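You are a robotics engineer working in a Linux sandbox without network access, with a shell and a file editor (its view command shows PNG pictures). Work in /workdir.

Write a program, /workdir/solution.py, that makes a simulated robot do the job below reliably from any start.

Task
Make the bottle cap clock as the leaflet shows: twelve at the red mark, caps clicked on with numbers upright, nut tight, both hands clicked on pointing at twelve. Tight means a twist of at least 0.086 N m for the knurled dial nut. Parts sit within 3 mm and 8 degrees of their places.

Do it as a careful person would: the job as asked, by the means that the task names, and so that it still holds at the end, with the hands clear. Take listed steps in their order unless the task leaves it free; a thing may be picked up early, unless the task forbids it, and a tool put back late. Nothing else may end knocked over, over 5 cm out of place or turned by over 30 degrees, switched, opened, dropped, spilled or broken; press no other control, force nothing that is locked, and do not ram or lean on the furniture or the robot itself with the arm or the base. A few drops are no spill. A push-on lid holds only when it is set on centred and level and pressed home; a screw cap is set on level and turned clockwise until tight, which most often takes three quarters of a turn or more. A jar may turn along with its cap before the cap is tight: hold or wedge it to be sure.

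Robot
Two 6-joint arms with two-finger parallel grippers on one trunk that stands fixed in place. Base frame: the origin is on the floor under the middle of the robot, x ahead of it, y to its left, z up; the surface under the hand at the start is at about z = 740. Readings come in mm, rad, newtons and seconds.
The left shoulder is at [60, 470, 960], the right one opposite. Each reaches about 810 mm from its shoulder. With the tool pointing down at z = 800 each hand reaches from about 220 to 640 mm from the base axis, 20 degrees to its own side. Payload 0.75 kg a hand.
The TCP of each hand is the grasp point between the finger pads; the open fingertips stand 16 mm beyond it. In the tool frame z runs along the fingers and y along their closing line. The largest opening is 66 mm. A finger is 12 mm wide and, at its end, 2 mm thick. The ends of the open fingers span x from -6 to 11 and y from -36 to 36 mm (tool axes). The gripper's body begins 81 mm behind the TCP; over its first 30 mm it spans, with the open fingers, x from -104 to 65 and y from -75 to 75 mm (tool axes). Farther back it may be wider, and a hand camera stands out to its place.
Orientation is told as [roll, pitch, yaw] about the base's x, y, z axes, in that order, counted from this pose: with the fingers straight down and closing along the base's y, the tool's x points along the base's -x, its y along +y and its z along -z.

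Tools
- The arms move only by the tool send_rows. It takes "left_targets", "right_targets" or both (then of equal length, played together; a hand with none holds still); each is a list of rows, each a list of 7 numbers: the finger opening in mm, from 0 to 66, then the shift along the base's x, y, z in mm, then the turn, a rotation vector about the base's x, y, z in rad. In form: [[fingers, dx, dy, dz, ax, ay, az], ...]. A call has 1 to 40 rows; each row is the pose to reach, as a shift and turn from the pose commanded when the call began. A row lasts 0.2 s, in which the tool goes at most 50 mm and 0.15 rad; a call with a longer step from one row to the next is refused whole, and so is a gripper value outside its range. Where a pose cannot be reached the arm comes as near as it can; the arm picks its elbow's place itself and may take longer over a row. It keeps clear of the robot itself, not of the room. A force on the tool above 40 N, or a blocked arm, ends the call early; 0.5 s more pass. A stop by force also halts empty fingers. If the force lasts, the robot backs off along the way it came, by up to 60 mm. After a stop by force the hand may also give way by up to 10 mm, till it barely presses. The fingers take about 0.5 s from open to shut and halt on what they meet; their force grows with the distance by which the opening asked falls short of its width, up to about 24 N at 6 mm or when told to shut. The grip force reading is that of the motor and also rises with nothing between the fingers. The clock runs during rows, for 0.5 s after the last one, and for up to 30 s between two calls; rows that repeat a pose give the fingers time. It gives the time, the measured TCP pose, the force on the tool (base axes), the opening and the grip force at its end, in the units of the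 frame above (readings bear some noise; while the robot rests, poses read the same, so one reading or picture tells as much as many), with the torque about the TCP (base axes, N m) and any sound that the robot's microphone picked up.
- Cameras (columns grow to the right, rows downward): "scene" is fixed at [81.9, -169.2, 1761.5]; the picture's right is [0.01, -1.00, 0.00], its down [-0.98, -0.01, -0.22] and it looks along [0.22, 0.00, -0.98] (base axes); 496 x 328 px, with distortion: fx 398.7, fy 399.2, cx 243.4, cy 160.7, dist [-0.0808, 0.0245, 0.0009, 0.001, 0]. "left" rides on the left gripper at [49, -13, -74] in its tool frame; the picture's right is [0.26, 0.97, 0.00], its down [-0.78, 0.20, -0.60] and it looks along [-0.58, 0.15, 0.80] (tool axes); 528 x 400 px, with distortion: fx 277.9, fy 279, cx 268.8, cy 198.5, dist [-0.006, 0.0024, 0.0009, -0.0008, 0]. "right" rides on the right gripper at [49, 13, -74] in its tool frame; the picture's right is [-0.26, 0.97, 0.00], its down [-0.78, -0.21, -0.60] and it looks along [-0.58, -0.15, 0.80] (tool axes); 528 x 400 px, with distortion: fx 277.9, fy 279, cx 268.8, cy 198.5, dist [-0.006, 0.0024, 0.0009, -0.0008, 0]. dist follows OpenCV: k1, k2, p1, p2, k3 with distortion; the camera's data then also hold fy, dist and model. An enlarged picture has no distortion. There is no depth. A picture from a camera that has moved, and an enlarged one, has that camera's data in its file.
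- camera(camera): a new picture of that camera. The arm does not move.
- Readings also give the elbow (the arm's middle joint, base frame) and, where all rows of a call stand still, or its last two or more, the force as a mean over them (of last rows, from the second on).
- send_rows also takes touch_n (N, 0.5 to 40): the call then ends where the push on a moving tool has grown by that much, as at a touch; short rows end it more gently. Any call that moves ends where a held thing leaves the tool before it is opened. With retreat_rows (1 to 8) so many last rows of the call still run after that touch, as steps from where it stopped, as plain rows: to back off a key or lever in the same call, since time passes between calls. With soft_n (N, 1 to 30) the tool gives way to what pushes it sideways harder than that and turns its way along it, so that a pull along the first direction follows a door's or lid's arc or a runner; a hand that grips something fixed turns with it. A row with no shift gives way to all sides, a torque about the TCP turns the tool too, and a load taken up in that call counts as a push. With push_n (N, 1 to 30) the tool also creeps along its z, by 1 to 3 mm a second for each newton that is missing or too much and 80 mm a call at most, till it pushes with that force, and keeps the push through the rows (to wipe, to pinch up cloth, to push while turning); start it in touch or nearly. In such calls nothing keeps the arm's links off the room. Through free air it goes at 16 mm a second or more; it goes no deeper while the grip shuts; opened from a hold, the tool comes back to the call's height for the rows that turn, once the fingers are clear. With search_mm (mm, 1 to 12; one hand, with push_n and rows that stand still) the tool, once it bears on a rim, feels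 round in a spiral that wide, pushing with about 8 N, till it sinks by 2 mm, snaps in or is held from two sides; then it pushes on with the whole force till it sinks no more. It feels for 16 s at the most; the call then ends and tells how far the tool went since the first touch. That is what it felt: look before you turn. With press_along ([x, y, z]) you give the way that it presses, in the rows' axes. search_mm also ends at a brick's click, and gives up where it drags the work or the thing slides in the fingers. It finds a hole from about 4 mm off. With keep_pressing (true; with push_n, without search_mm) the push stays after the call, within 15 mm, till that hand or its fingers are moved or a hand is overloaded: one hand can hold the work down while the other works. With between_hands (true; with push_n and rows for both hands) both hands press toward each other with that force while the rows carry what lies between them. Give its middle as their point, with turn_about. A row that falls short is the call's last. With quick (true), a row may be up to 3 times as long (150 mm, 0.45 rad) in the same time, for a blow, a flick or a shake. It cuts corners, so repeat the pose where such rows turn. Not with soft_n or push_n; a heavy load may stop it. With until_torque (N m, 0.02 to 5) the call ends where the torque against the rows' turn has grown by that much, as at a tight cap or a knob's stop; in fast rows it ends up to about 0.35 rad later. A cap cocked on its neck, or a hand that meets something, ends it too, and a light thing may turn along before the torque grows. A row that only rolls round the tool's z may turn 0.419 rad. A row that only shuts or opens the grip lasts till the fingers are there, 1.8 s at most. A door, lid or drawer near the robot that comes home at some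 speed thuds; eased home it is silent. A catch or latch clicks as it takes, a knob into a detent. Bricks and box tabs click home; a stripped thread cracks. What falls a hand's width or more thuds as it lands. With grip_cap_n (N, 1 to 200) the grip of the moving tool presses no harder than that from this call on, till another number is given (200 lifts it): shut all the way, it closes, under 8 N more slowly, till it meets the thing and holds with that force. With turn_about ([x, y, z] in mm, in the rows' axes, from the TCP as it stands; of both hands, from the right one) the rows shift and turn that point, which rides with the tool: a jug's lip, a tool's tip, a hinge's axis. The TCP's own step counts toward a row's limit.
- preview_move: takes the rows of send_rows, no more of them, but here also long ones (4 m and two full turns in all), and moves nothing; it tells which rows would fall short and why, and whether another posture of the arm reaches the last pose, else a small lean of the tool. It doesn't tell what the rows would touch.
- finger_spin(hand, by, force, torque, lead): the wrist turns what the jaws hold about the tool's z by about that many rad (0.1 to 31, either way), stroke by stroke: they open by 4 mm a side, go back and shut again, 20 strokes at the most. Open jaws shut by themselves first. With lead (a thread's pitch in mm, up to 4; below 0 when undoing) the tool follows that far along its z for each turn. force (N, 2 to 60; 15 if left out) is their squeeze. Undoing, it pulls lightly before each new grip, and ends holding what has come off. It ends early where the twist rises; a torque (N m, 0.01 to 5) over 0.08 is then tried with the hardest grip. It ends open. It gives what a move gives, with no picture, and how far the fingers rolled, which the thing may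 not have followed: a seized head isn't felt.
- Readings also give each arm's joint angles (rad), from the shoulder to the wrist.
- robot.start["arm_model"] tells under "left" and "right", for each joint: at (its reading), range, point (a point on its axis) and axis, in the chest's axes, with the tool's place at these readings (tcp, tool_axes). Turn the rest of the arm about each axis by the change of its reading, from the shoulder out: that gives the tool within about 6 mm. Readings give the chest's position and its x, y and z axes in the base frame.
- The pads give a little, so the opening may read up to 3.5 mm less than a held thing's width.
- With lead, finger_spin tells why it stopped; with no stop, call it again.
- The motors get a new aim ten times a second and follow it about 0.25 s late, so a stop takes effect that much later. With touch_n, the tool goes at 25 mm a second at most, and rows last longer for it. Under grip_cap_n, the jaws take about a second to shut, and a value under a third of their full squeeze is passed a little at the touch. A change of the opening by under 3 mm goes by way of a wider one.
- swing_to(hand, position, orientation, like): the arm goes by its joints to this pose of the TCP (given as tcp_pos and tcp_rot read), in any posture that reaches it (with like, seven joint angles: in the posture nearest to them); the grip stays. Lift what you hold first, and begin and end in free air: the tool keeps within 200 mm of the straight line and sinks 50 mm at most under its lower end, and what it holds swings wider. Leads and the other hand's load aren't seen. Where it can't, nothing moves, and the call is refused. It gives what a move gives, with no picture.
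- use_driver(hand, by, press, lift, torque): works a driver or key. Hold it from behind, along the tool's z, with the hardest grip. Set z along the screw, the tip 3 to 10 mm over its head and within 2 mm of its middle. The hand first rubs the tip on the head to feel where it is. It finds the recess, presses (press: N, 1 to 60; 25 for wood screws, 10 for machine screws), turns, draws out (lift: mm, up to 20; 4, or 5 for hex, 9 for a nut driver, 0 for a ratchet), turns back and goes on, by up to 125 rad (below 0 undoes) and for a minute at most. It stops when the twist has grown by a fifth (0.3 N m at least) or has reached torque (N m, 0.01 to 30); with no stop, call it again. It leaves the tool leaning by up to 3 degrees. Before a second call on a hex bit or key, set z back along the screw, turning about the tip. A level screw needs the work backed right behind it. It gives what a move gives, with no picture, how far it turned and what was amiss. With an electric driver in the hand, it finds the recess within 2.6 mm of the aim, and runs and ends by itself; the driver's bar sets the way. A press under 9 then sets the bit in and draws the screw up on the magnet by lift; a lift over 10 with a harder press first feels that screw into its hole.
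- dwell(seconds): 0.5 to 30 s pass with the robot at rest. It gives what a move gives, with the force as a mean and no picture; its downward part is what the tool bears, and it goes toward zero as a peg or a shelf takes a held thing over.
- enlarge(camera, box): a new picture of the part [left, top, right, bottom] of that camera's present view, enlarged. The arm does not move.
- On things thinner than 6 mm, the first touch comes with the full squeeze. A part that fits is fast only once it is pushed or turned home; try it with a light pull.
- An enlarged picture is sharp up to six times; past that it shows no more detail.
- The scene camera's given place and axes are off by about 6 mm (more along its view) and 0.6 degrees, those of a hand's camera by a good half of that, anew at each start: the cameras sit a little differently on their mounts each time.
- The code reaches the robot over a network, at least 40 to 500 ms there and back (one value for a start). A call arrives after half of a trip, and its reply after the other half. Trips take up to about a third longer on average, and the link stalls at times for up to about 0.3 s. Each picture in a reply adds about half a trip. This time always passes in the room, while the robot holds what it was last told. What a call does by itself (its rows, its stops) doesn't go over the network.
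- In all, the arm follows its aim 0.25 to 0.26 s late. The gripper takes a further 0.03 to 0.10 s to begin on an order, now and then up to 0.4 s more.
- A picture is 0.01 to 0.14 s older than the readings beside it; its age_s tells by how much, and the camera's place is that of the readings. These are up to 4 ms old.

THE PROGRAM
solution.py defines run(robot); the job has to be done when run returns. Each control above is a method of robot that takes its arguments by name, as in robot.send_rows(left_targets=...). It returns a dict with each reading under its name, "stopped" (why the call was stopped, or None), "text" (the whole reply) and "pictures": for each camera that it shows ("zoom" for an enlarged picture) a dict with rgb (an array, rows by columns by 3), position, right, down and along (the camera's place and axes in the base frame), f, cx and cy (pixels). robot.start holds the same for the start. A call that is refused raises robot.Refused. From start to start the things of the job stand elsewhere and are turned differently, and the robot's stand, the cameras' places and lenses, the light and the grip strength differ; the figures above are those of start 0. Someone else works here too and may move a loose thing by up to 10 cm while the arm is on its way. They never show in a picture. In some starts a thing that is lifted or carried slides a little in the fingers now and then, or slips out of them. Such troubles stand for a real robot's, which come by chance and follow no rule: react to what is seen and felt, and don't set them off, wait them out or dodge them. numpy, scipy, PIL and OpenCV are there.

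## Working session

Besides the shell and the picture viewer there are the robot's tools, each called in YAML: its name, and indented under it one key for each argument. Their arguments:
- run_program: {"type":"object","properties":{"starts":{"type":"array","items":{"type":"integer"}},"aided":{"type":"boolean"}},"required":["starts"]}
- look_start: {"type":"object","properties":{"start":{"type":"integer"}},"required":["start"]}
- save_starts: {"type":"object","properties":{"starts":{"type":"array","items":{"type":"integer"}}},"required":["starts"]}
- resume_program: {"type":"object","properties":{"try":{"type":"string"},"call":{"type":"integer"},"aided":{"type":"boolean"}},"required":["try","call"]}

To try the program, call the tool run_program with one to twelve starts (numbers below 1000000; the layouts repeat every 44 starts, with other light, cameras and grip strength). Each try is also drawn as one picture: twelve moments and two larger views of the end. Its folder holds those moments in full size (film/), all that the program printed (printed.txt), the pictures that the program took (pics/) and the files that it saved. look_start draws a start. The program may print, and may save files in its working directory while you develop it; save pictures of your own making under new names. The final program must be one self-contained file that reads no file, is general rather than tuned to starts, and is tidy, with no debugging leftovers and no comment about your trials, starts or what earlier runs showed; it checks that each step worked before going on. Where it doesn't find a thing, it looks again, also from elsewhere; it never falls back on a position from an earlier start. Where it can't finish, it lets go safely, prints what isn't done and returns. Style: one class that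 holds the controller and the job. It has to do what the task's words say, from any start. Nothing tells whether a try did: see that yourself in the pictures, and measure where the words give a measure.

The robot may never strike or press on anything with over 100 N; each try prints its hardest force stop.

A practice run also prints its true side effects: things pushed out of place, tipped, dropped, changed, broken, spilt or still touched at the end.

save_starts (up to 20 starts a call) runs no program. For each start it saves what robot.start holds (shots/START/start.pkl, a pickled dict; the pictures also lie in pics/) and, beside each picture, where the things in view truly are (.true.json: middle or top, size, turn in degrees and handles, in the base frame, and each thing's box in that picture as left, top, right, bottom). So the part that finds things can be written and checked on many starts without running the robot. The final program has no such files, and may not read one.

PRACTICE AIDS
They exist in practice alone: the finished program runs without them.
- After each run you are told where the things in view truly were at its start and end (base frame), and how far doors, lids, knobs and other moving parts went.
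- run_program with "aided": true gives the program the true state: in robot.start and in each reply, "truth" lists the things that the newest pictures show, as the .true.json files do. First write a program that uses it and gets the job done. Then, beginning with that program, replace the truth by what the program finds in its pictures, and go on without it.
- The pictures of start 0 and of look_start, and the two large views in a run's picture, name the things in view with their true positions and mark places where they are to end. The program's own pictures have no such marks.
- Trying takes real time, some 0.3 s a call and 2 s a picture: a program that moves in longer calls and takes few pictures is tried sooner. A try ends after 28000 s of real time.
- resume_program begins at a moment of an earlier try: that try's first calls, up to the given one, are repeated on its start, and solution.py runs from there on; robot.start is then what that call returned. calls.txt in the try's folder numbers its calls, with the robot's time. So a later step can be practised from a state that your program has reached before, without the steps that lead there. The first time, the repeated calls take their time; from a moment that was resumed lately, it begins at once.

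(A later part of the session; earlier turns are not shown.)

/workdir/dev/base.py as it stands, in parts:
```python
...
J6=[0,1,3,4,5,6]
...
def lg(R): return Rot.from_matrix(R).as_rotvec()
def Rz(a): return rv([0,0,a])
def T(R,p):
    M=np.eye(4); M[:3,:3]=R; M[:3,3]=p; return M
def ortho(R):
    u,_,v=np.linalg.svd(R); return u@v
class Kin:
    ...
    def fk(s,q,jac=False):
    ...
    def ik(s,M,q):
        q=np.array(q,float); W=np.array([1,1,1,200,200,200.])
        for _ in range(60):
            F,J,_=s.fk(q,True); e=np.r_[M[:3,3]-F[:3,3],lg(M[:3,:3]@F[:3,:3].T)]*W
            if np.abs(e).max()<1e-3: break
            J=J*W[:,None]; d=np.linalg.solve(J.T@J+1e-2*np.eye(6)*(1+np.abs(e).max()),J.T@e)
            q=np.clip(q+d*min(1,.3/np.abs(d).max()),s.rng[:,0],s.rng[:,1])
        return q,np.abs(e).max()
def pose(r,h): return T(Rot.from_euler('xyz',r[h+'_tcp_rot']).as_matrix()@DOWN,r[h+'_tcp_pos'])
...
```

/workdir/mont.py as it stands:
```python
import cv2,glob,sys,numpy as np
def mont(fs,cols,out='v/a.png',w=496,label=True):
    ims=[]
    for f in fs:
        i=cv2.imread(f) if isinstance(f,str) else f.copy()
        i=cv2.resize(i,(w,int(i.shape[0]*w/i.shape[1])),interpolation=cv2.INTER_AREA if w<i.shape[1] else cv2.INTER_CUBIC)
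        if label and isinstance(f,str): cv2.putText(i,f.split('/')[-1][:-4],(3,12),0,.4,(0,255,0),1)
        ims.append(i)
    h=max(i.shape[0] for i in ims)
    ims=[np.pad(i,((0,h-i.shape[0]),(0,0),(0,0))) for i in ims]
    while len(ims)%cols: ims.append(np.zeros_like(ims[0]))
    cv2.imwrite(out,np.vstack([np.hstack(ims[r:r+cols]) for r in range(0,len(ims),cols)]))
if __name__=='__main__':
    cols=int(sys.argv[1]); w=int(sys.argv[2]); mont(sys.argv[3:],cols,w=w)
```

run_program:
  starts: [7,10,16]
  aided: true

```text
start 7: the program ran to its end; ended at 177 s after 150 calls; force stops 0; side effects: none; picture: runs/008_start7/film.png
truly, at the start (base frame, mm): clock dial middle [462.0, -25.0, 773.0], turned -89.0 degrees; brass washer middle [436.0, 280.0, 758.0], turned 91.0 degrees; number one cap middle [460.0, -197.0, 760.0], turned -69.0 degrees; number two cap middle [524.0, 149.0, 760.0], turned -124.0 degrees; number three cap middle [461.0, -262.0, 760.0], turned -81.0 degrees; number four cap middle [384.0, 146.0, 760.0], turned -34.0 degrees; number five cap middle [522.0, 214.0, 760.0], turned -104.0 degrees; number six cap middle [530.0, -195.0, 760.0], turned -59.0 degrees; number seven cap middle [382.0, 211.0, 760.0], turned -149.0 degrees; number eight cap middle [531.0, -260.0, 760.0], turned -77.0 degrees; number nine cap middle [454.0, 147.0, 760.0], turned -114.0 degrees; number ten cap middle [390.0, -198.0, 760.0], turned -49.0 degrees; number eleven cap middle [391.0, -263.0, 760.0], turned -97.0 degrees; number twelve cap middle [452.0, 212.0, 760.0], turned -134.0 degrees; knurled dial nut middle [506.0, 281.0, 758.0], turned 91.0 degrees; hour hand middle [419.0, -330.0, 760.0], turned -89.0 degrees
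truly, at the end (base frame, mm): clock dial middle [462.0, -25.0, 773.0], turned -89.0 degrees; number one cap middle [460.0, -197.0, 760.0], turned -69.0 degrees; number two cap middle [524.0, 149.0, 760.0], turned -124.0 degrees; number three cap middle [461.0, -262.0, 760.0], turned -81.0 degrees; number four cap middle [384.0, 146.0, 760.0], turned -34.0 degrees; number five cap middle [522.0, 214.0, 760.0], turned -104.0 degrees; number six cap middle [530.0, -195.0, 760.0], turned -59.0 degrees; number seven cap middle [382.0, 211.0, 760.0], turned -149.0 degrees; number eight cap middle [531.0, -260.0, 760.0], turned -77.0 degrees; number nine cap middle [454.0, 147.0, 760.0], turned -114.0 degrees; number ten cap middle [390.0, -198.0, 760.0], turned -49.0 degrees; number eleven cap middle [391.0, -263.0, 760.0], turned -97.0 degrees; number twelve cap middle [452.0, 212.0, 760.0], turned -134.0 degrees; knurled dial nut middle [506.0, 281.0, 758.0], turned 91.0 degrees; hour hand middle [419.0, -330.0, 760.0], turned -89.0 degrees; minute hand middle [525.0, -328.0, 760.0], turned -89.0 degrees
{'name': 'clock dial', 'centre': [462.0, -25.0, 773.0], 'size': [240.0, 240.0, 48.0], 'yaw': -89.0, 'tilt': 0, 'foot_top_z': [749.0, 796.0]}
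{'name': 'brass washer', 'centre': [436.0, 280.0, 758.0], 'size': [16.0, 16.0, 2.0], 'yaw': 91.0, 'tilt': 0, 'foot_top_z': [757.0, 759.0]}
{'name': 'knurled dial nut', 'centre': [506.0, 281.0, 758.0], 'size': [20.0, 19.0, 6.0], 'yaw': 91.0, 'tilt': 0, 'foot_top_z': [755.0, 761.0]}
{'name': 'hour hand', 'centre': [419.0, -330.0, 760.0], 'size': [16.0, 72.0, 6.0], 'yaw': -89.0, 'tilt': 0, 'foot_top_z': [757.0, 762.0]}
right 122.39464735984802 86.8
left 261.69455575942993 176.9

start 10: the program ran to its end; ended at 186 s after 150 calls; force stops 0; side effects: none; picture: runs/008_start10/film.png
truly, at the start (base frame, mm): clock dial middle [420.0, -58.0, 773.0], turned -89.0 degrees; brass washer middle [396.0, 246.0, 758.0], turned 91.0 degrees; number one cap middle [418.0, -230.0, 760.0], turned -69.0 degrees; number two cap middle [483.0, 115.0, 760.0], turned -124.0 degrees; number three cap middle [419.0, -295.0, 760.0], turned -81.0 degrees; number four cap middle [343.0, 113.0, 760.0], turned -34.0 degrees; number five cap middle [482.0, 180.0, 760.0], turned -104.0 degrees; number six cap middle [488.0, -229.0, 760.0], turned -59.0 degrees; number seven cap middle [342.0, 178.0, 760.0], turned -149.0 degrees; number eight cap middle [489.0, -294.0, 760.0], turned -77.0 degrees; number nine cap middle [413.0, 114.0, 760.0], turned -114.0 degrees; number ten cap middle [348.0, -231.0, 760.0], turned -49.0 degrees; number eleven cap middle [349.0, -296.0, 760.0], turned -97.0 degrees; number twelve cap middle [412.0, 179.0, 760.0], turned -134.0 degrees; knurled dial nut middle [466.0, 247.0, 758.0], turned 91.0 degrees; hour hand middle [376.0, -364.0, 760.0], turned -89.0 degrees
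truly, at the end (base frame, mm): clock dial middle [420.0, -58.0, 773.0], turned -89.0 degrees; brass washer middle [396.0, 246.0, 758.0], turned 91.0 degrees; number one cap middle [418.0, -230.0, 760.0], turned -69.0 degrees; number two cap middle [483.0, 115.0, 760.0], turned -124.0 degrees; number three cap middle [419.0, -295.0, 760.0], turned -81.0 degrees; number four cap middle [343.0, 113.0, 760.0], turned -34.0 degrees; number five cap middle [482.0, 180.0, 760.0], turned -104.0 degrees; number six cap middle [488.0, -229.0, 760.0], turned -59.0 degrees; number seven cap middle [342.0, 178.0, 760.0], turned -149.0 degrees; number eight cap middle [489.0, -294.0, 760.0], turned -77.0 degrees; number ten cap middle [348.0, -231.0, 760.0], turned -49.0 degrees; number eleven cap middle [349.0, -296.0, 760.0], turned -97.0 degrees; number twelve cap middle [412.0, 179.0, 760.0], turned -134.0 degrees; knurled dial nut middle [466.0, 247.0, 758.0], turned 91.0 degrees; hour hand middle [376.0, -364.0, 760.0], turned -89.0 degrees; minute hand middle [482.0, -362.0, 760.0], turned -89.0 degrees
{'name': 'clock dial', 'centre': [420.0, -58.0, 773.0], 'size': [240.0, 240.0, 48.0], 'yaw': -89.0, 'tilt': 0, 'foot_top_z': [749.0, 796.0]}
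{'name': 'brass washer', 'centre': [396.0, 246.0, 758.0], 'size': [16.0, 16.0, 2.0], 'yaw': 91.0, 'tilt': 0, 'foot_top_z': [757.0, 759.0]}
{'name': 'knurled dial nut', 'centre': [466.0, 247.0, 758.0], 'size': [20.0, 19.0, 6.0], 'yaw': 91.0, 'tilt': 0, 'foot_top_z': [755.0, 761.0]}
{'name': 'hour hand', 'centre': [376.0, -364.0, 760.0], 'size': [16.0, 72.0, 6.0], 'yaw': -89.0, 'tilt': 0, 'foot_top_z': [757.0, 762.0]}
{'name': 'minute hand', 'centre': [482.0, -362.0, 760.0], 'size': [16.0, 94.0, 6.0], 'yaw': -89.0, 'tilt': 0, 'foot_top_z': [757.0, 762.0]}
right 122.75927519798279 91.7
left 254.52113223075867 185.6

start 16: the program ran to its end; ended at 177 s after 150 calls; force stops 0; side effects: none; picture: runs/008_start16/film.png
truly, at the start (base frame, mm): clock dial middle [375.0, -25.0, 773.0], turned -90.0 degrees; brass washer middle [355.0, 280.0, 758.0], turned 90.0 degrees; number one cap middle [370.0, -197.0, 760.0], turned -70.0 degrees; number two cap middle [440.0, 147.0, 760.0], turned -125.0 degrees; number three cap middle [370.0, -262.0, 760.0], turned -82.0 degrees; number four cap middle [300.0, 147.0, 760.0], turned -35.0 degrees; number five cap middle [440.0, 212.0, 760.0], turned -105.0 degrees; number six cap middle [440.0, -197.0, 760.0], turned -60.0 degrees; number seven cap middle [300.0, 212.0, 760.0], turned -150.0 degrees; number eight cap middle [440.0, -262.0, 760.0], turned -78.0 degrees; number nine cap middle [370.0, 147.0, 760.0], turned -115.0 degrees; number ten cap middle [300.0, -197.0, 760.0], turned -50.0 degrees; number eleven cap middle [300.0, -262.0, 760.0], turned -98.0 degrees; number twelve cap middle [370.0, 212.0, 760.0], turned -135.0 degrees; knurled dial nut middle [425.0, 280.0, 758.0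], turned 90.0 degrees; hour hand middle [326.0, -330.0, 760.0], turned -90.0 degrees
truly, at the end (base frame, mm): clock dial middle [375.0, -25.0, 773.0], turned -90.0 degrees; number one cap middle [370.0, -197.0, 760.0], turned -70.0 degrees; number two cap middle [440.0, 147.0, 760.0], turned -125.0 degrees; number three cap middle [370.0, -262.0, 760.0], turned -82.0 degrees; number four cap middle [300.0, 147.0, 760.0], turned -35.0 degrees; number five cap middle [440.0, 212.0, 760.0], turned -105.0 degrees; number six cap middle [440.0, -197.0, 760.0], turned -60.0 degrees; number seven cap middle [300.0, 212.0, 760.0], turned -150.0 degrees; number eight cap middle [440.0, -262.0, 760.0], turned -78.0 degrees; number nine cap middle [370.0, 147.0, 760.0], turned -115.0 degrees; number ten cap middle [300.0, -197.0, 760.0], turned -50.0 degrees; number eleven cap middle [300.0, -262.0, 760.0], turned -98.0 degrees; number twelve cap middle [370.0, 212.0, 760.0], turned -135.0 degrees; knurled dial nut middle [425.0, 280.0, 758.0], turned 90.0 degrees; hour hand middle [326.0, -330.0, 760.0], turned -90.0 degrees; minute hand middle [432.0, -330.0, 760.0], turned -90.0 degrees
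{'name': 'clock dial', 'centre': [375.0, -25.0, 773.0], 'size': [240.0, 240.0, 48.0], 'yaw': -90.0, 'tilt': 0, 'foot_top_z': [749.0, 796.0]}
{'name': 'brass washer', 'centre': [355.0, 280.0, 758.0], 'size': [16.0, 16.0, 2.0], 'yaw': 90.0, 'tilt': 0, 'foot_top_z': [757.0, 759.0]}
{'name': 'knurled dial nut', 'centre': [425.0, 280.0, 758.0], 'size': [20.0, 19.0, 6.0], 'yaw': 90.0, 'tilt': 0, 'foot_top_z': [755.0, 761.0]}
{'name': 'hour hand', 'centre': [326.0, -330.0, 760.0], 'size': [16.0, 72.0, 6.0], 'yaw': -90.0, 'tilt': 0, 'foot_top_z': [757.0, 762.0]}
right 129.2141842842102 92.4
left 264.0906114578247 177.0
```

```bash
cd /workdir; ls -la --time-style=full-iso runs/008*/ | grep "log.pkl\|solution"
```

```text
-rw-r--r--  1 agent agent 31243729 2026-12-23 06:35:20.691492140 +0000 log.pkl
-rw-r--r--  1 agent agent     4496 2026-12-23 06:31:05.036312576 +0000 solution.py
-rw-r--r--  1 agent agent 31247009 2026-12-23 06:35:32.603491605 +0000 log.pkl
-rw-r--r--  1 agent agent     4496 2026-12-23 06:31:07.616333246 +0000 solution.py
-rw-r--r--  1 agent agent 31241792 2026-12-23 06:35:29.479491745 +0000 log.pkl
-rw-r--r--  1 agent agent     4496 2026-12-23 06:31:06.827541482 +0000 solution.py
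```

```bash
cd /workdir; python3 -c "import matplotlib; print(matplotlib.__version__)"; cat > dev/a1.py <<'E'
import sys; sys.path.insert(0,'dev')
from base import *
np.set_printoptions(precision=1,suppress=True,linewidth=200)
for st in (7,10,16):
    L=pickle.load(open(f'runs/008_start{st}/log.pkl','rb'))
    r0=L[0]['r']
    for h in ('right','left'):
        K=Kin(r0['arm_model'][h],np.array([0,0,960.]))
        errs=[]
        rows=[]
        for e in L:
            r=e['r']
            if 'time' not in r or e['tag'] not in ('loop '+h,'go '+h): continue
            q=np.array(r[h+'_joint angles'])[J6]
            M=pose(r,h); F,J,_=K.fk(q,True)
            errs.append(np.r_[M[:3,3]-F[:3,3],1000*lg(M[:3,:3]@F[:3,:3].T)])
            qc,_=K.ik(e['cmd'][h],q)
            tau=J.T@np.r_[np.array(r[h+'_contact_force'])*1e-3,np.array(r[h+'_torque'])]
            if e['tag'][0]=='l': rows.append(np.r_[qc*1000,q*1000,tau*100])
        errs=np.array(errs); print(st,h,'fk err',errs.mean(0),errs.std(0))
        rows=np.array(rows); m=rows[0,:6]
        if st==7 and h=='right':
          for x in rows: print(x[:6]-m,x[6:12]-m,x[12:])
        d=rows[:,:6]-rows[:,6:12]
        up=d[[23,24,25]].mean(0); dn=d[[13,14,15]].mean(0); tu=rows[[23,24,25],12:].mean(0); td=rows[[13,14,15],12:].mean(0)
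        print('  deadband',(up-dn)/2,'mid',(up+dn)/2,'fric(cNm)',(tu-td)/2,'kp',-10*(tu-td)/(up-dn))
E
python3 dev/a1.py
```

```text
7 right fk err [ 0.1  0.1  0.2  0.4 -0.2 -0.1] [0.3 0.3 0.3 0.9 0.9 1. ]
[0. 0. 0. 0. 0. 0.] [ 1.8 -4.7 16.4 -7.7 -5.8  2.5] [-54.3  41.5 150.2 -19.7 114.6  -3. ]
[ 4.  4. -6. 16. 16. 16.] [ 1.8  1.3  9.4  4.3 10.2 19.5] [ -1.5  57.4 163.4  -6.4 118.   -4. ]
[  8.   8. -12.  32.  32.  32.] [ 2.8  4.3  6.4 18.3 22.2 30.5] [ 4.4 19.6 69.  -6.8 52.3 -7.9]
[ 12.  12. -18.  48.  48.  48.] [ 6.8 11.3 -4.6 34.3 45.2 44.5] [ 17.8  89.7 149.2  -0.3  92.9  -4.9]
[ 16.  16. -24.  64.  64.  64.] [13.8 13.3 -6.6 50.3 57.2 61.5] [-21.4  15.2 148.7 -15.8 129.6  -5.1]
[ 20.  20. -30.  80.  80.  80.] [16.8 13.3 -6.6 64.3 66.2 82.5] [ 18.5   0.7 115.5  -0.8 107.2  -6. ]
[ 16.  16. -24.  64.  64.  64.] [16.8 13.3 -7.6 57.3 62.2 73.5] [ 15.8  61.3 156.3   2.4 117.1   1.3]
[ 12.  12. -18.  48.  48.  48.] [16.8 13.3 -7.6 41.3 40.2 56.5] [ 11.6 -35.7 -66.   10.2 -39.6   3.1]
[  8.   8. -12.  32.  32.  32.] [16.8 13.3 -7.6 23.3 31.2 40.5] [25.5 11.9 45.3 14.3 35.2  4.9]
[ 4.  4. -6. 16. 16. 16.] [11.8 13.3 -0.6 13.3 12.2 26.5] [ 28.7 -24.3 -52.6  17.1 -36.4   1.9]
[-0. -0.  0.  0. -0. -0.] [ 9.8 13.3 -0.6 -5.7  1.2  9.5] [ 48.7 -45.2 -82.2  21.1 -53.8   5. ]
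[ -4.  -4.   6. -16. -16. -16.] [  2.8  13.3   2.4 -23.7 -12.8  -6.5] [-26.  -54.4 -94.8  -3.5 -58.4   3.9]
[ -8.  -8.  12. -32. -32. -32.] [ -2.2  13.3  13.4 -33.7 -35.8 -27.5] [  26.9  -10.5 -153.5   10.7 -135.     0.9]
[-12. -12.  18. -48. -48. -48.] [ -4.2  13.3  18.4 -54.7 -50.8 -36.5] [  -0.7    8.3 -122.1    2.4 -112.4    4.6]
[-16. -16.  24. -64. -64. -64.] [-11.2  13.3  19.4 -63.7 -62.8 -58.5] [  10.7  -54.7 -182.1    3.2 -137.7    4.8]
[-20. -20.  30. -80. -80. -80.] [-12.2   4.3  28.4 -86.7 -83.8 -74.5] [  39.4  -83.5 -190.8   10.5 -130.8    3.7]
[-16. -16.  24. -64. -64. -64.] [-12.2   4.3  28.4 -75.7 -64.8 -67.5] [-4.  27.  10.4 -6.6 -7.1 -3.8]
[-12. -12.  18. -48. -48. -48.] [-12.2   4.3  28.4 -58.7 -52.8 -57.5] [-7.8 69.2 73.  -4.6 29.7 -5.8]
[ -8.  -8.  12. -32. -32. -32.] [-12.2   4.3  26.4 -38.7 -40.8 -39.5] [-1.  78.8 69.5 -2.8 22.3 -5.9]
[ -4.  -4.   6. -16. -16. -16.] [ -7.2   4.3  23.4 -28.7 -21.8 -17.5] [-13.1  92.2 141.3 -12.9  81.   -3.9]
[-0. -0.  0.  0. -0.  0.] [-7.2  4.3 14.4 -7.7 -3.8 -6.5] [ -8.2  96.  170.   -5.3 105.5  -9. ]
[ 4.  4. -6. 16. 16. 16.] [-2.2  4.3 13.4  2.3  6.2 12.5] [  4.6  57.6 151.9  -2.6 107.6  -7. ]
[  8.   8. -12.  32.  32.  32.] [ 4.8  6.3  4.4 20.3 26.2 31.5] [-37.4  29.2 136.2 -21.3 111.2  -5.9]
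[ 12.  12. -18.  48.  48.  48.] [ 8.8  8.3  2.4 34.3 38.2 45.5] [-52.5  74.  179.1 -29.9 126.9  -4.9]
[ 16.  16. -24.  64.  64.  64.] [13.8  8.3  2.4 50.3 50.2 59.5] [-38.8  58.4 163.8 -24.1 118.6  -5.1]
[ 20.  20. -30.  80.  80.  80.] [15.8 15.3 -6.6 67.3 69.2 80.5] [  0.4  73.3 175.6 -12.2 124.6  -6.9]
[-0. -0.  0.  0. -0. -0.] [ 4.8 15.3  7.4 -0.7 -5.8  5.5] [  30.7  -59.2 -173.    20.  -130.1    6.9]
  deadband [  5.   15.8 -12.7   4.5   4.8   4.8] mid [ -1.8 -10.5 -10.7   8.8   6.6  -2.7] fric(cNm) [-23.4  55.9 168.9 -13.7 125.2  -5. ] kp [  46.8  -35.3  133.4   30.4 -258.9   10.4]
7 left fk err [ 0.   0.1  0.   0.1 -0.  -0.2] [0.2 0.3 0.4 1.  0.9 1. ]
  deadband [ 6.2 14.3 -7.2  4.5  2.2  4.3] mid [  0.5  -1.9 -10.   -2.3   5.6   0.4] fric(cNm) [ -9.4  51.5 165.1  -9.7 123.1  -4.8] kp [  15.2  -35.9  230.4   21.6 -568.1   11. ]
10 right fk err [-0.1 -0.   0.1  0.1 -0.1  0.2] [0.3 0.3 0.4 1.1 0.9 1.2]
  deadband [ 3.8 11.3 -1.5  3.2 -0.3  5.3] mid [ -3.1  -8.4 -11.2   9.5   7.8  -5.8] fric(cNm) [-16.3   7.3  96.7 -10.5  84.8  -5.4] kp [  42.5   -6.5  644.3   33.  2547.4   10.1]
10 left fk err [-0.  -0.1  0.   0.2  0.  -0.4] [0.3 0.3 0.4 1.1 1.  1.1]
  deadband [  3.7  17.8 -14.5   5.3   6.    4. ] mid [ 0.6  0.8 -6.8 -1.8 -1.8  2.1] fric(cNm) [ 15.8  27.2 116.8  -1.2  91.8  -3.9] kp [ -43.1  -15.2   80.6    2.2 -153.1    9.6]
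16 right fk err [-0.   0.1  0.2  0.5 -0.3  0.1] [0.2 0.3 0.3 1.  1.  0.9]
  deadband [ 6.  16.3 -8.8  4.8  4.   5.5] mid [ -0.8  -0.7 -23.2   3.9  13.   -1.1] fric(cNm) [-35.3  19.1 127.4 -19.5 105.6  -6. ] kp [  58.8  -11.7  144.2   40.4 -264.    11. ]
16 left fk err [ 0.   0.  -0.1 -0.  -0.1 -0. ] [0.3 0.3 0.5 1.2 0.9 0.9]
  deadband [ 5.3 12.3 -8.5  5.3  3.2  5.2] mid [  1.3   0.5 -12.6  -2.    6.1   1.6] fric(cNm) [-28.6  48.6 156.  -16.1 116.4  -5.6] kp [  53.7  -39.4  183.6   30.2 -367.6   10.9]Traceback (most recent call last):
  File "<string>", line 1, in <module>
    import matplotlib; print(matplotlib.__version__)
    ^^^^^^^^^^^^^^^^^
ModuleNotFoundError: No module named 'matplotlib'
```

```bash
cd /workdir; python3 mont.py 4 396 $(for s in 7 10 16; do ls runs/008_start$s/pics/*_right.png | sed -n '3p;9p'; ls runs/008_start$s/pics/*_left.png | sed -n '4p;12p'; done)
```

```text
(no output)
```

View /workdir/v/a.png

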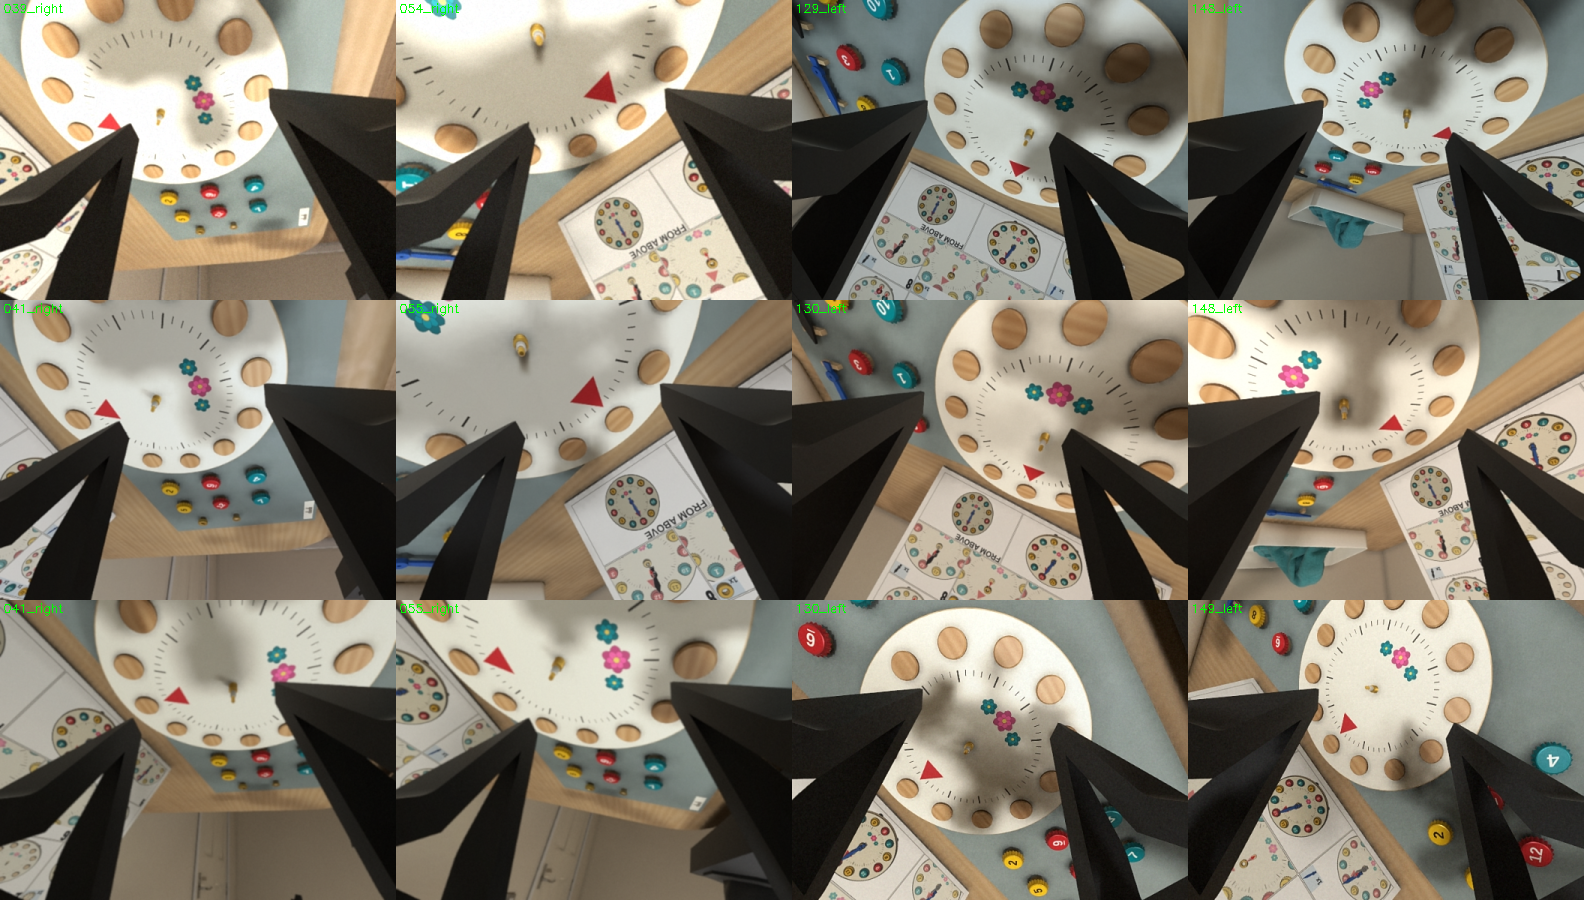

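```bash
cd /workdir; cat > dev/vis.py <<'E'
from base import *
from scipy import ndimage as ndi
def inv(M): return T(M[:3,:3].T,-M[:3,:3].T@M[:3,3])
def ap(M,X): return np.asarray(X,float)@M[:3,:3].T+M[:3,3]
def dT(x): return T(cv2.Rodrigues(np.array(x[3:6],float))[0],x[:3])
class View:
    def __init__(s,p):
        s.rgb=p['rgb'].astype(np.float32); s.f=np.array([p['f'],p.get('fy',p['f'])]); s.c=np.array([p['cx'],p['cy']])
        s.dist=p.get('dist'); s.read=T(ortho(np.array([p['right'],p['down'],p['along']]).T),p['position'])
        s.h,s.w=s.rgb.shape[:2]
        b=cv2.GaussianBlur(s.rgb,(0,0),.7); s.b=b
        s.ch={'grey':np.log(b.mean(2)+8),'warm':np.log((b[...,0]+12)/(b[...,2]+12)),'red':np.log((b[...,0]+12)/(b[...,1]+12)),'blue':np.log(b[...,2]+8)}
    def pix(s,P):
        xy=P[...,:2]/np.maximum(P[...,2:],1)
        if s.dist is not None:
            k=s.dist; x,y=xy[...,0],xy[...,1]; r=x*x+y*y; m=1+k[0]*r+k[1]*r*r
            xy=np.stack([x*m+2*k[2]*x*y+k[3]*(r+2*x*x),y*m+k[2]*(r+2*y*y)+2*k[3]*x*y],-1)
        return xy*s.f+s.c
    def ray(s,uv):
        uv=np.asarray(uv,float); xy=(uv-s.c)/s.f
        for _ in range(5): xy=xy+(uv-s.pix(np.concatenate([xy,np.ones_like(xy[...,:1])],-1)*10))/s.f
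        return np.concatenate([xy,np.ones_like(xy[...,:1])],-1)
    def plane(s,C,uv,z):
        d=s.ray(uv)@C[:3,:3].T; return C[:3,3]+d*((z-C[2,3])/d[...,2:])
    def at(s,im,uv):
        uv=np.asarray(uv,np.float32); sh=uv.shape[:-1]
        return ndi.map_coordinates(im,[uv[...,1].ravel(),uv[...,0].ravel()],order=1,mode='nearest').reshape(sh)
def ring(r,z,n,c=(0,0)):
    a=np.arange(n)*2*np.pi/n; d=np.stack([np.cos(a),np.sin(a),0*a],1)
    return d*r+[c[0],c[1],z],d
PAR=dict(pr=12.6,ph=2.3,rim=119.,t0=63.,t1=68.,t2=73.,ta=74.,tb=49.,tw=13.)
def hour(k,r=95.): a=-k*np.pi/6; return np.array([r*np.cos(a),r*np.sin(a)])
def dial_model(eye,P=PAR):
    """points, outward normals, kind, group"""
    X=[];N=[];K=[];G=[]
    def add(x,n,k,g): X.append(x);N.append(n);K.extend([k]*len(x));G.extend([g]*len(x))
    for k in range(1,60):
        a=-k*np.pi/30; d=np.array([np.cos(a),np.sin(a),0]); t=np.array([-d[1],d[0],0])
        rs=(64.5,68,71.5) if k%5==0 else (69.5,71.5)
        add(np.outer(rs,d),np.tile(t,(len(rs),1)),0,'tick')
        if k%5==0:
            add(np.array([d*P['t0']]),np.array([-d]),3,'t0'); add(np.array([d*P['t2']]),np.array([d]),3,'t2')
    for k in range(12):
        x,d=ring(P['pr'],0,20,hour(k)); far=((eye-x)*d).sum(1)<0
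        x[far,2]=P['ph']; add(x,d,1,'peg')
    x,d=ring(P['rim'],0,120); add(x,-d,3,'rim')
    V=np.array([[P['ta'],0,0],[P['tb'],P['tw'],0],[P['tb'],-P['tw'],0]])
    for i in range(3):
        a,b=V[i],V[(i+1)%3]; e=(b-a)/np.linalg.norm(b-a)
        add(a+np.outer(np.linspace(.15,.85,6),b-a),np.tile([e[1],-e[0],0],(6,1)),2,'tri')
    return np.vstack(X),np.vstack(N),np.array(K),np.array(G)
def measure(v,M,X,N,K,reach):
    P=ap(M,X); uv=v.pix(P); t=v.pix(ap(M,X+.1*np.cross(N,[0,0,1])))-uv; t/=np.linalg.norm(t,axis=1)[:,None]+1e-9
    n=np.stack([t[:,1],-t[:,0]],1); n*=np.sign(((v.pix(ap(M,X+.1*N))-uv)*n).sum(1))[:,None]
    s=np.arange(-reach-3,reach+3.01,.5)
    g=uv[:,None,None]+s[None,:,None,None]*n[:,None,None]+np.array([-1,0,1])[None,None,:,None]*t[:,None,None]
    resp=np.zeros((len(X),len(s)))
    for k,(ch,order,sign) in enumerate([('grey',2,1),('warm',1,-1),('red',1,-1),('blue',1,1)]):
        m=K==k
        if m.any(): resp[m]=sign*ndi.gaussian_filter1d(v.at(v.ch[ch],g[m]).mean(2),1.6,axis=1,order=order)*(2 if order==1 else 8)
    resp=resp[:,5:-5]; s=s[5:-5]
    i=np.clip((resp*np.exp(-.5*(s/reach/1.2)**2)).argmax(1),1,len(s)-2); r=np.arange(len(X))
    for _ in range(2): i=np.clip(i+np.argmax([resp[r,i-1],resp[r,i],resp[r,i+1]],0)-1,1,len(s)-2)
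    a,b,c=resp[r,i-1],resp[r,i],resp[r,i+1]
    off=s[i]+.25*(a-c)/np.minimum(a-2*b+c,-1e-9)
    ok=(b>=a)&(b>=c)&(b>.025)&(P[:,2]>20)&(uv[:,0]>3)&(uv[:,0]<v.w-4)&(uv[:,1]>3)&(uv[:,1]<v.h-4)
    return uv+off[:,None]*n,n,ok,b
def solve(fun,x,scale,prior,it=6):
    x=np.array(x,float); prior=np.asarray(prior,float)
    for _ in range(it):
        r=fun(x); J=np.stack([(fun(x+np.eye(len(x))[i]*prior[i]*1e-4)-r)/1e-4 for i in range(len(x))],1)
        w=1/(1+(r/scale)**2)**2/scale**2
        H=J.T@(J*w[:,None])+np.eye(len(x)); x=x-np.linalg.solve(H,J.T@(w*r)+x/prior)*prior
    return x,np.linalg.inv(H)*np.outer(prior,prior)
def fingers_mask(v):
    return cv2.dilate((v.b.max(2)<55).astype(np.uint8),np.ones((7,7)))
def fit_dial(v,M,reaches=(4,3,2,2),P=PAR):
    fm=fingers_mask(v).astype(np.float32)
    for reach in reaches:
        X,N,K,G=dial_model(inv(M)[:3,3],P)
        q,n,ok,b=measure(v,M,X,N,K,reach); ok&=v.at(fm,q)<.5
        X,q,n,G=X[ok],q[ok],n[ok],G[ok]
        f=lambda x:((v.pix(ap(dT(x)@M,X))-q)*n).sum(1)
        x,C=solve(f,np.zeros(6),reach*.4,[20,20,20,.2,.2,.2],4); r=f(x); M=dT(x)@M
    return M,dict(X=X,q=q,n=n,G=G,r=r,ok=ok,C=C)
def peg_blobs(v,C,z):
    out=[]
    for thr in np.arange(.2,1.0,.1):
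        m=cv2.morphologyEx((v.ch['warm']>thr).astype(np.uint8),cv2.MORPH_OPEN,np.ones((3,3)))
        for c in cv2.findContours(m,cv2.RETR_LIST,cv2.CHAIN_APPROX_NONE)[0]:
            if not 30<len(c)<400: continue
            p=v.plane(C,c[:,0].astype(float),z)[:,:2].astype(np.float32); (x,y),(a,b),_=cv2.fitEllipse(p)
            if 18<min(a,b) and max(a,b)<38 and abs(cv2.contourArea(p)/(np.pi*a*b/4)-1)<.04 and cv2.arcLength(cv2.convexHull(p),True)<np.pi*(a+b)/2*1.04 and all(np.hypot(x-o[0],y-o[1])>10 for o in out): out.append([x,y,z])
    return np.array(out).reshape(-1,3)
def coarse_dial(v,C,z=775):
    B=peg_blobs(v,C,z+2); uv=v.pix(ap(inv(C),B)); pegs=np.array([[*hour(k),2] for k in range(12)]); best=(0,None)
    for i in range(len(B)):
        for j in range(len(B)):
            d=B[j]-B[i]
            if not 36<np.linalg.norm(d)<66: continue
            e=pegs[1]-pegs[0]; R=Rz(np.arctan2(d[1],d[0])-np.arctan2(e[1],e[0])); M=inv(C)@T(R,(B[i]+B[j])/2-R@(pegs[0]+pegs[1])/2)
            for tol in (18,18,10,5):
                D=np.linalg.norm(v.plane(inv(M),uv,2)[:,None]-pegs,axis=2); k=D.argmin(1); m=D.min(1)<tol
                if m.sum()<3: break
                x,_=solve(lambda x:(v.pix(ap(dT(x)@M,pegs[k[m]]))-uv[m]).ravel(),np.zeros(6),tol/2,[20,20,20,.15,.15,.15],3); M=dT(x)@M
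            else:
                sc=np.exp(-(np.linalg.norm(v.plane(inv(M),uv,2)[:,None]-pegs,axis=2).min(1)/3)**2).sum()
                if sc>best[0]: best=(sc,M)
    if best[1] is None: return None
    M=best[1]; pts=np.array([[53,0,0],[58,0,0],[63,0,0],[-44,4,0],[-44,-4,0],[-48,0,0]])
    sc=[np.clip(v.at(v.ch['red'],v.pix(ap(M@T(Rz(k*np.pi/6),0),pts))),0,.8).sum() for k in range(12)]
    return M@T(Rz(np.argmax(sc)*np.pi/6),0)
E
cat > dev/a2.py <<'E'
import sys; sys.path.insert(0,'dev'); sys.path.insert(0,'.')
from vis import *
from mont import mont
np.set_printoptions(precision=2,suppress=True,linewidth=200)
out=[];ims=[]
for st in (7,10,16):
    L=pickle.load(open(f'runs/008_start{st}/log.pkl','rb'))
    for i,e in enumerate(L):
        if not e['tag'].startswith('cal'): continue
        h=e['tag'][4:]; v=View(e['pics'][h]); th=[t for t in e['r']['truth'] if 'dial' in t['name']][0]
        D=T(Rz(np.radians(th['yaw']+90)),[*th['centre'][:2],775])
        M=coarse_dial(v,v.read)
        if M is None: print(st,h,i,'none'); continue
        M,o=fit_dial(v,M); Ct=D@inv(M)
        err=np.r_[Ct[:3,3]-v.read[:3,3],np.degrees(lg(Ct[:3,:3]@v.read[:3,:3].T))]
        if st==7 and h=='right': print(st,h,i,len(o['r']),(np.abs(o['r'])<.6).sum(),err,np.sqrt(np.diag(o['C']))[:3])
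        out.append(dict(st=st,h=h,M=M,D=D,o=o,read=v.read,r=L[i-1]['r'],cmd=e['cmd'][h],model=L[0]['r']['arm_model'][h],f=v.f,c=v.c,dist=v.dist,err=err))
        if i%22==0:
            im=cv2.resize(v.rgb[...,::-1].astype(np.uint8),None,fx=1.5,fy=1.5)
            for q,r in zip(o['q'],o['r']): cv2.circle(im,tuple(int(round(a)) for a in q*1.5+.25),1,(0,200,0) if abs(r)<.6 else (0,0,255),-1)
            ims.append(im)
pickle.dump(out,open('dev/cal.pkl','wb')); mont(ims[:4],2,w=792); print(len(out))
E
time python3 dev/a2.py
```

```text
7 right 33 285 208 [ 1.58 -4.47 -1.25  1.19  1.46 -0.57] [0.28 0.27 0.15]
7 right 35 375 309 [ 0.17 -4.66 -1.08  0.92  1.77 -0.94] [0.32 0.32 0.15]
7 right 37 358 255 [ 1.29 -4.87 -0.71  1.03  1.3  -1.04] [0.32 0.27 0.16]
7 right 39 269 199 [ 0.57 -3.85 -0.03  1.18  1.42 -0.85] [0.73 0.51 0.27]
7 right 41 372 305 [ 1.78 -3.48  1.43  1.37  0.92 -1.39] [0.37 0.36 0.21]
7 right 43 303 253 [ 1.72 -3.67  1.77  1.26  0.72 -1.49] [0.42 0.47 0.29]
7 right 45 340 287 [-0.02 -3.96 -0.43  1.03  1.32 -1.19] [0.3  0.27 0.17]
7 right 47 220 183 [ 3.07 -5.07 -0.6   1.27  1.25 -0.8 ] [0.48 0.43 0.14]
7 right 49 337 259 [ 1.29 -5.43 -1.78  0.45  1.61 -1.24] [0.28 0.23 0.17]
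7 right 51 334 280 [ 2.02 -3.89  0.2   1.35  0.94 -1.11] [0.25 0.21 0.09]
7 right 53 224 177 [ 1.85 -4.74 -1.34  1.22  1.47 -0.69] [0.29 0.32 0.15]
7 right 55 342 291 [ 0.29 -3.57  0.55  1.15  1.32 -1.14] [0.32 0.3  0.16]
7 right 57 377 311 [-0.19 -5.07 -1.24  0.61  1.75 -1.24] [0.31 0.31 0.18]
7 right 59 331 261 [ 2.56 -4.36 -1.2   0.68  1.   -1.37] [0.24 0.22 0.14]
7 right 61 346 270 [-0.18 -4.97 -1.4   0.66  1.55 -1.37] [0.23 0.23 0.15]
7 right 63 330 257 [ 1.47 -4.04 -0.86  0.7   1.04 -1.42] [0.23 0.22 0.14]
7 right 65 270 218 [ 2.29 -4.2   0.66  0.96  0.65 -1.41] [0.57 0.76 0.27]
7 right 67 324 265 [ 1.64 -4.78 -1.24  1.16  1.02 -0.55] [0.27 0.22 0.11]
7 right 69 309 261 [ 3.59 -4.95 -0.78  0.69  0.94 -1.57] [0.38 0.3  0.16]
7 right 71 362 303 [ 3.14 -4.94 -0.74  0.76  0.79 -1.58] [0.27 0.25 0.17]
7 right 73 345 282 [ 1.23 -3.6  -0.89  1.03  1.46 -0.93] [0.37 0.3  0.14]
7 right 75 328 263 [ 0.97 -3.94 -1.03  1.    1.86 -0.57] [0.59 0.45 0.2 ]Traceback (most recent call last):
  File "/workdir/dev/a2.py", line 22, in <module>
    pickle.dump(out,open('dev/cal.pkl','wb')); mont(ims[:4],2,w=792); print(len(out))
                                               ~~~~^^^^^^^^^^^^^^^^^
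  File "/workdir/mont.py", line 9, in mont
    h=max(i.shape[0] for i in ims)
ValueError: max() iterable argument is empty

real	0m16.583s
user	0m16.481s
sys	0m0.377s
```

View /workdir/v/a.png

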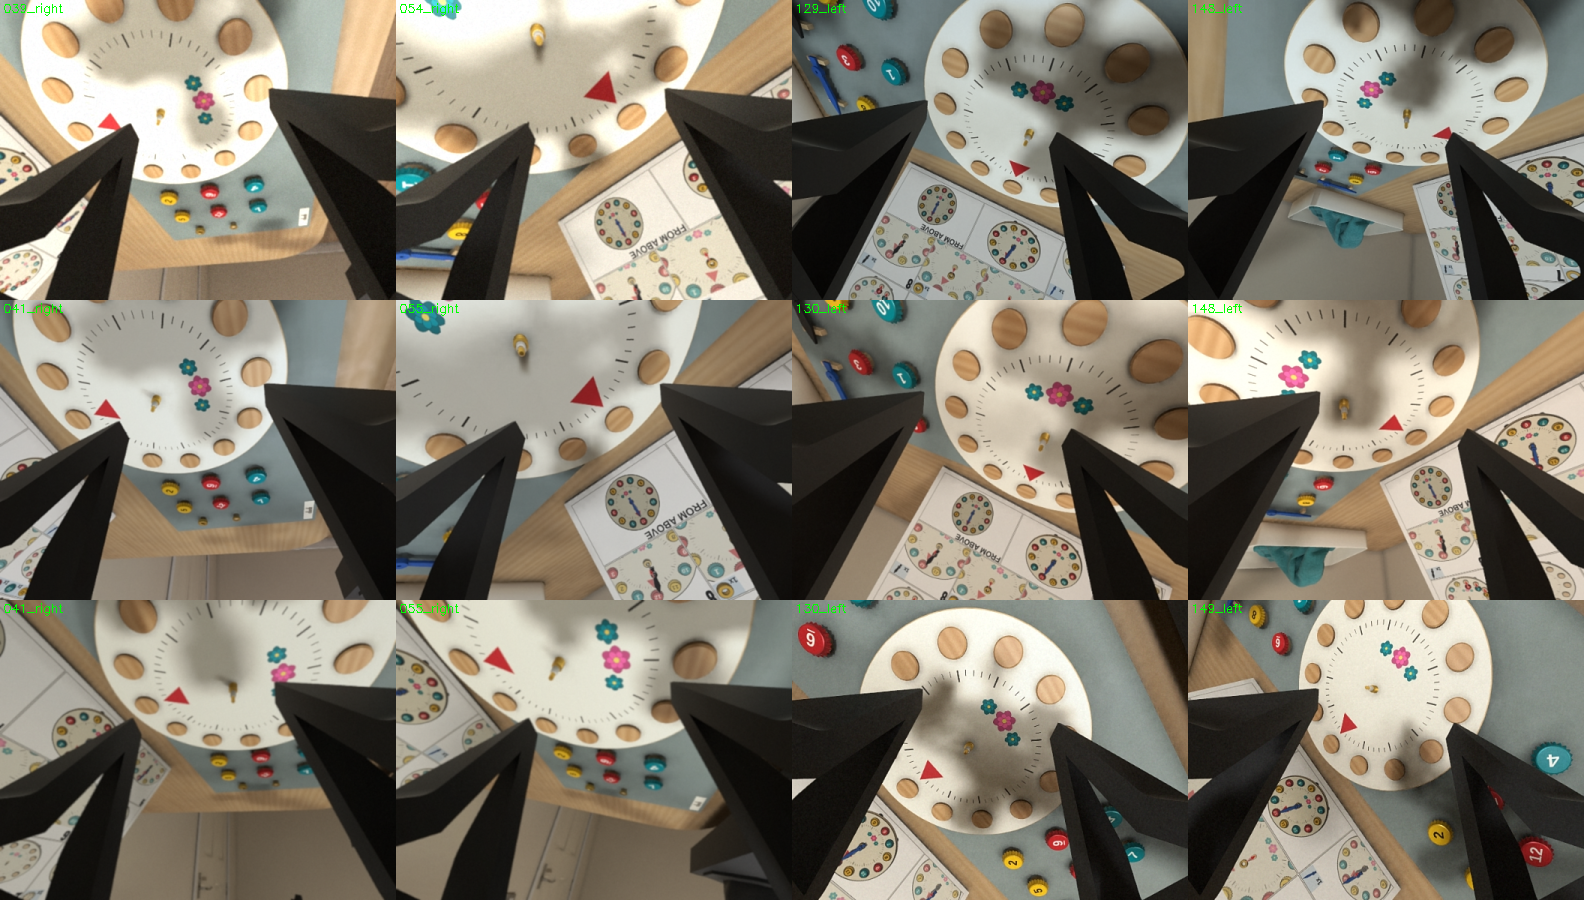

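```bash
cd /workdir; cat > dev/a3.py <<'E'
import sys; sys.path.insert(0,'dev'); sys.path.insert(0,'.')
from vis import *
from scipy.optimize import least_squares
np.set_printoptions(precision=2,suppress=True,linewidth=200)
data=pickle.load(open('dev/cal.pkl','rb')); print(len(data))
class V(View):
    def __init__(s,d): s.f,s.c,s.dist=d['f'],d['c'],d['dist']
# model dims + intrinsics per camera: Schur by projecting out the pose
keys=list(PAR)
for st in (7,10,16):
  for h in ('right','left'):
    A=[];B=[]
    for d in data:
        if (d['st'],d['h'])!=(st,h): continue
        v=V(d); o=d['o']; M=d['M']; eye=inv(M)[:3,3]
        def f(x):
            P={k:PAR[k]+x[6+i] for i,k in enumerate(keys)}
            X=dial_model(eye,P)[0][o['ok']]; v.f=d['f']*(1+x[-3]/100); v.c=d['c']+x[-2:]
            return ((v.pix(ap(dT(x)@M,X))-o['q'])*o['n']).sum(1)
        n=6+len(keys)+3; r=f(np.zeros(n)); J=np.stack([(f(np.eye(n)[i]*1e-4)-r)/1e-4 for i in range(n)],1)
        w=1/(1+(r/1.)**2); J*=w[:,None]; r=r*w
        Q,_=np.linalg.qr(J[:,:6]); A.append(J[:,6:]-Q@(Q.T@J[:,6:])); B.append(r-Q@(Q.T@r))
    A=np.vstack(A);B=np.hstack(B); x=-np.linalg.solve(A.T@A+1e-3*np.eye(A.shape[1]),A.T@B)
    print(st,h,{k:round(float(PAR[k]+x[i]),2) for i,k in enumerate(keys)},x[-3:],B.std().round(3),(B+A@x).std().round(3))
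    E=np.array([d['err'] for d in data if (d['st'],d['h'])==(st,h)]); print('    err',E.mean(0),E.std(0))
E
python3 dev/a3.py
```

```text
132
7 right {'pr': 12.46, 'ph': 2.55, 'rim': 120.16, 't0': 63.02, 't1': 68.0, 't2': 72.95, 'ta': 73.28, 'tb': 50.27, 'tw': 12.17} [ 0.32 -0.03  0.3 ] 0.263 0.221
    err [ 1.46 -4.39 -0.54  0.99  1.25 -1.11] [1.05 0.58 0.91 0.26 0.34 0.32]
7 left {'pr': 12.47, 'ph': 2.74, 'rim': 120.08, 't0': 62.93, 't1': 68.0, 't2': 73.04, 'ta': 73.61, 'tb': 50.16, 'tw': 12.35} [ 0.08 -0.43 -0.29] 0.254 0.181
    err [-7.26  1.26  2.19  0.46 -0.58 -1.34] [2.83 4.56 1.35 0.14 0.26 0.07]
10 right {'pr': 12.47, 'ph': 2.64, 'rim': 120.21, 't0': 62.96, 't1': 68.0, 't2': 73.01, 'ta': 73.58, 'tb': 50.29, 'tw': 12.26} [ 0.18 -0.05  0.06] 0.264 0.204
    err [-2.6   8.17 -1.26  2.2   0.11 -2.61] [4.86 2.49 2.28 0.57 0.37 0.36]
10 left {'pr': 12.5, 'ph': 2.73, 'rim': 120.17, 't0': 62.98, 't1': 68.0, 't2': 73.04, 'ta': 73.52, 'tb': 50.25, 'tw': 12.27} [ 0.   -0.45 -0.54] 0.264 0.189
    err [ -7.39 -10.71  -6.97  -1.22  -3.19  -0.96] [1.06 1.34 1.34 0.41 0.42 0.72]
16 right {'pr': 12.39, 'ph': 2.56, 'rim': 120.18, 't0': 62.96, 't1': 68.0, 't2': 73.0, 'ta': 73.24, 'tb': 50.26, 'tw': 12.14} [ 0.39 -0.05  0.14] 0.269 0.231
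    err [ 2.21  3.66 -2.26 -3.   -2.11  1.12] [2.03 2.04 2.48 0.55 0.66 0.77]
16 left {'pr': 12.59, 'ph': 2.71, 'rim': 120.15, 't0': 62.99, 't1': 68.0, 't2': 73.04, 'ta': 73.89, 'tb': 50.16, 'tw': 12.43} [ 0.03 -0.41 -0.29] 0.256 0.16
    err [ 4.57  5.67  9.19 -1.16  4.94  5.98] [2.98 1.3  2.29 0.41 0.61 0.65]
```

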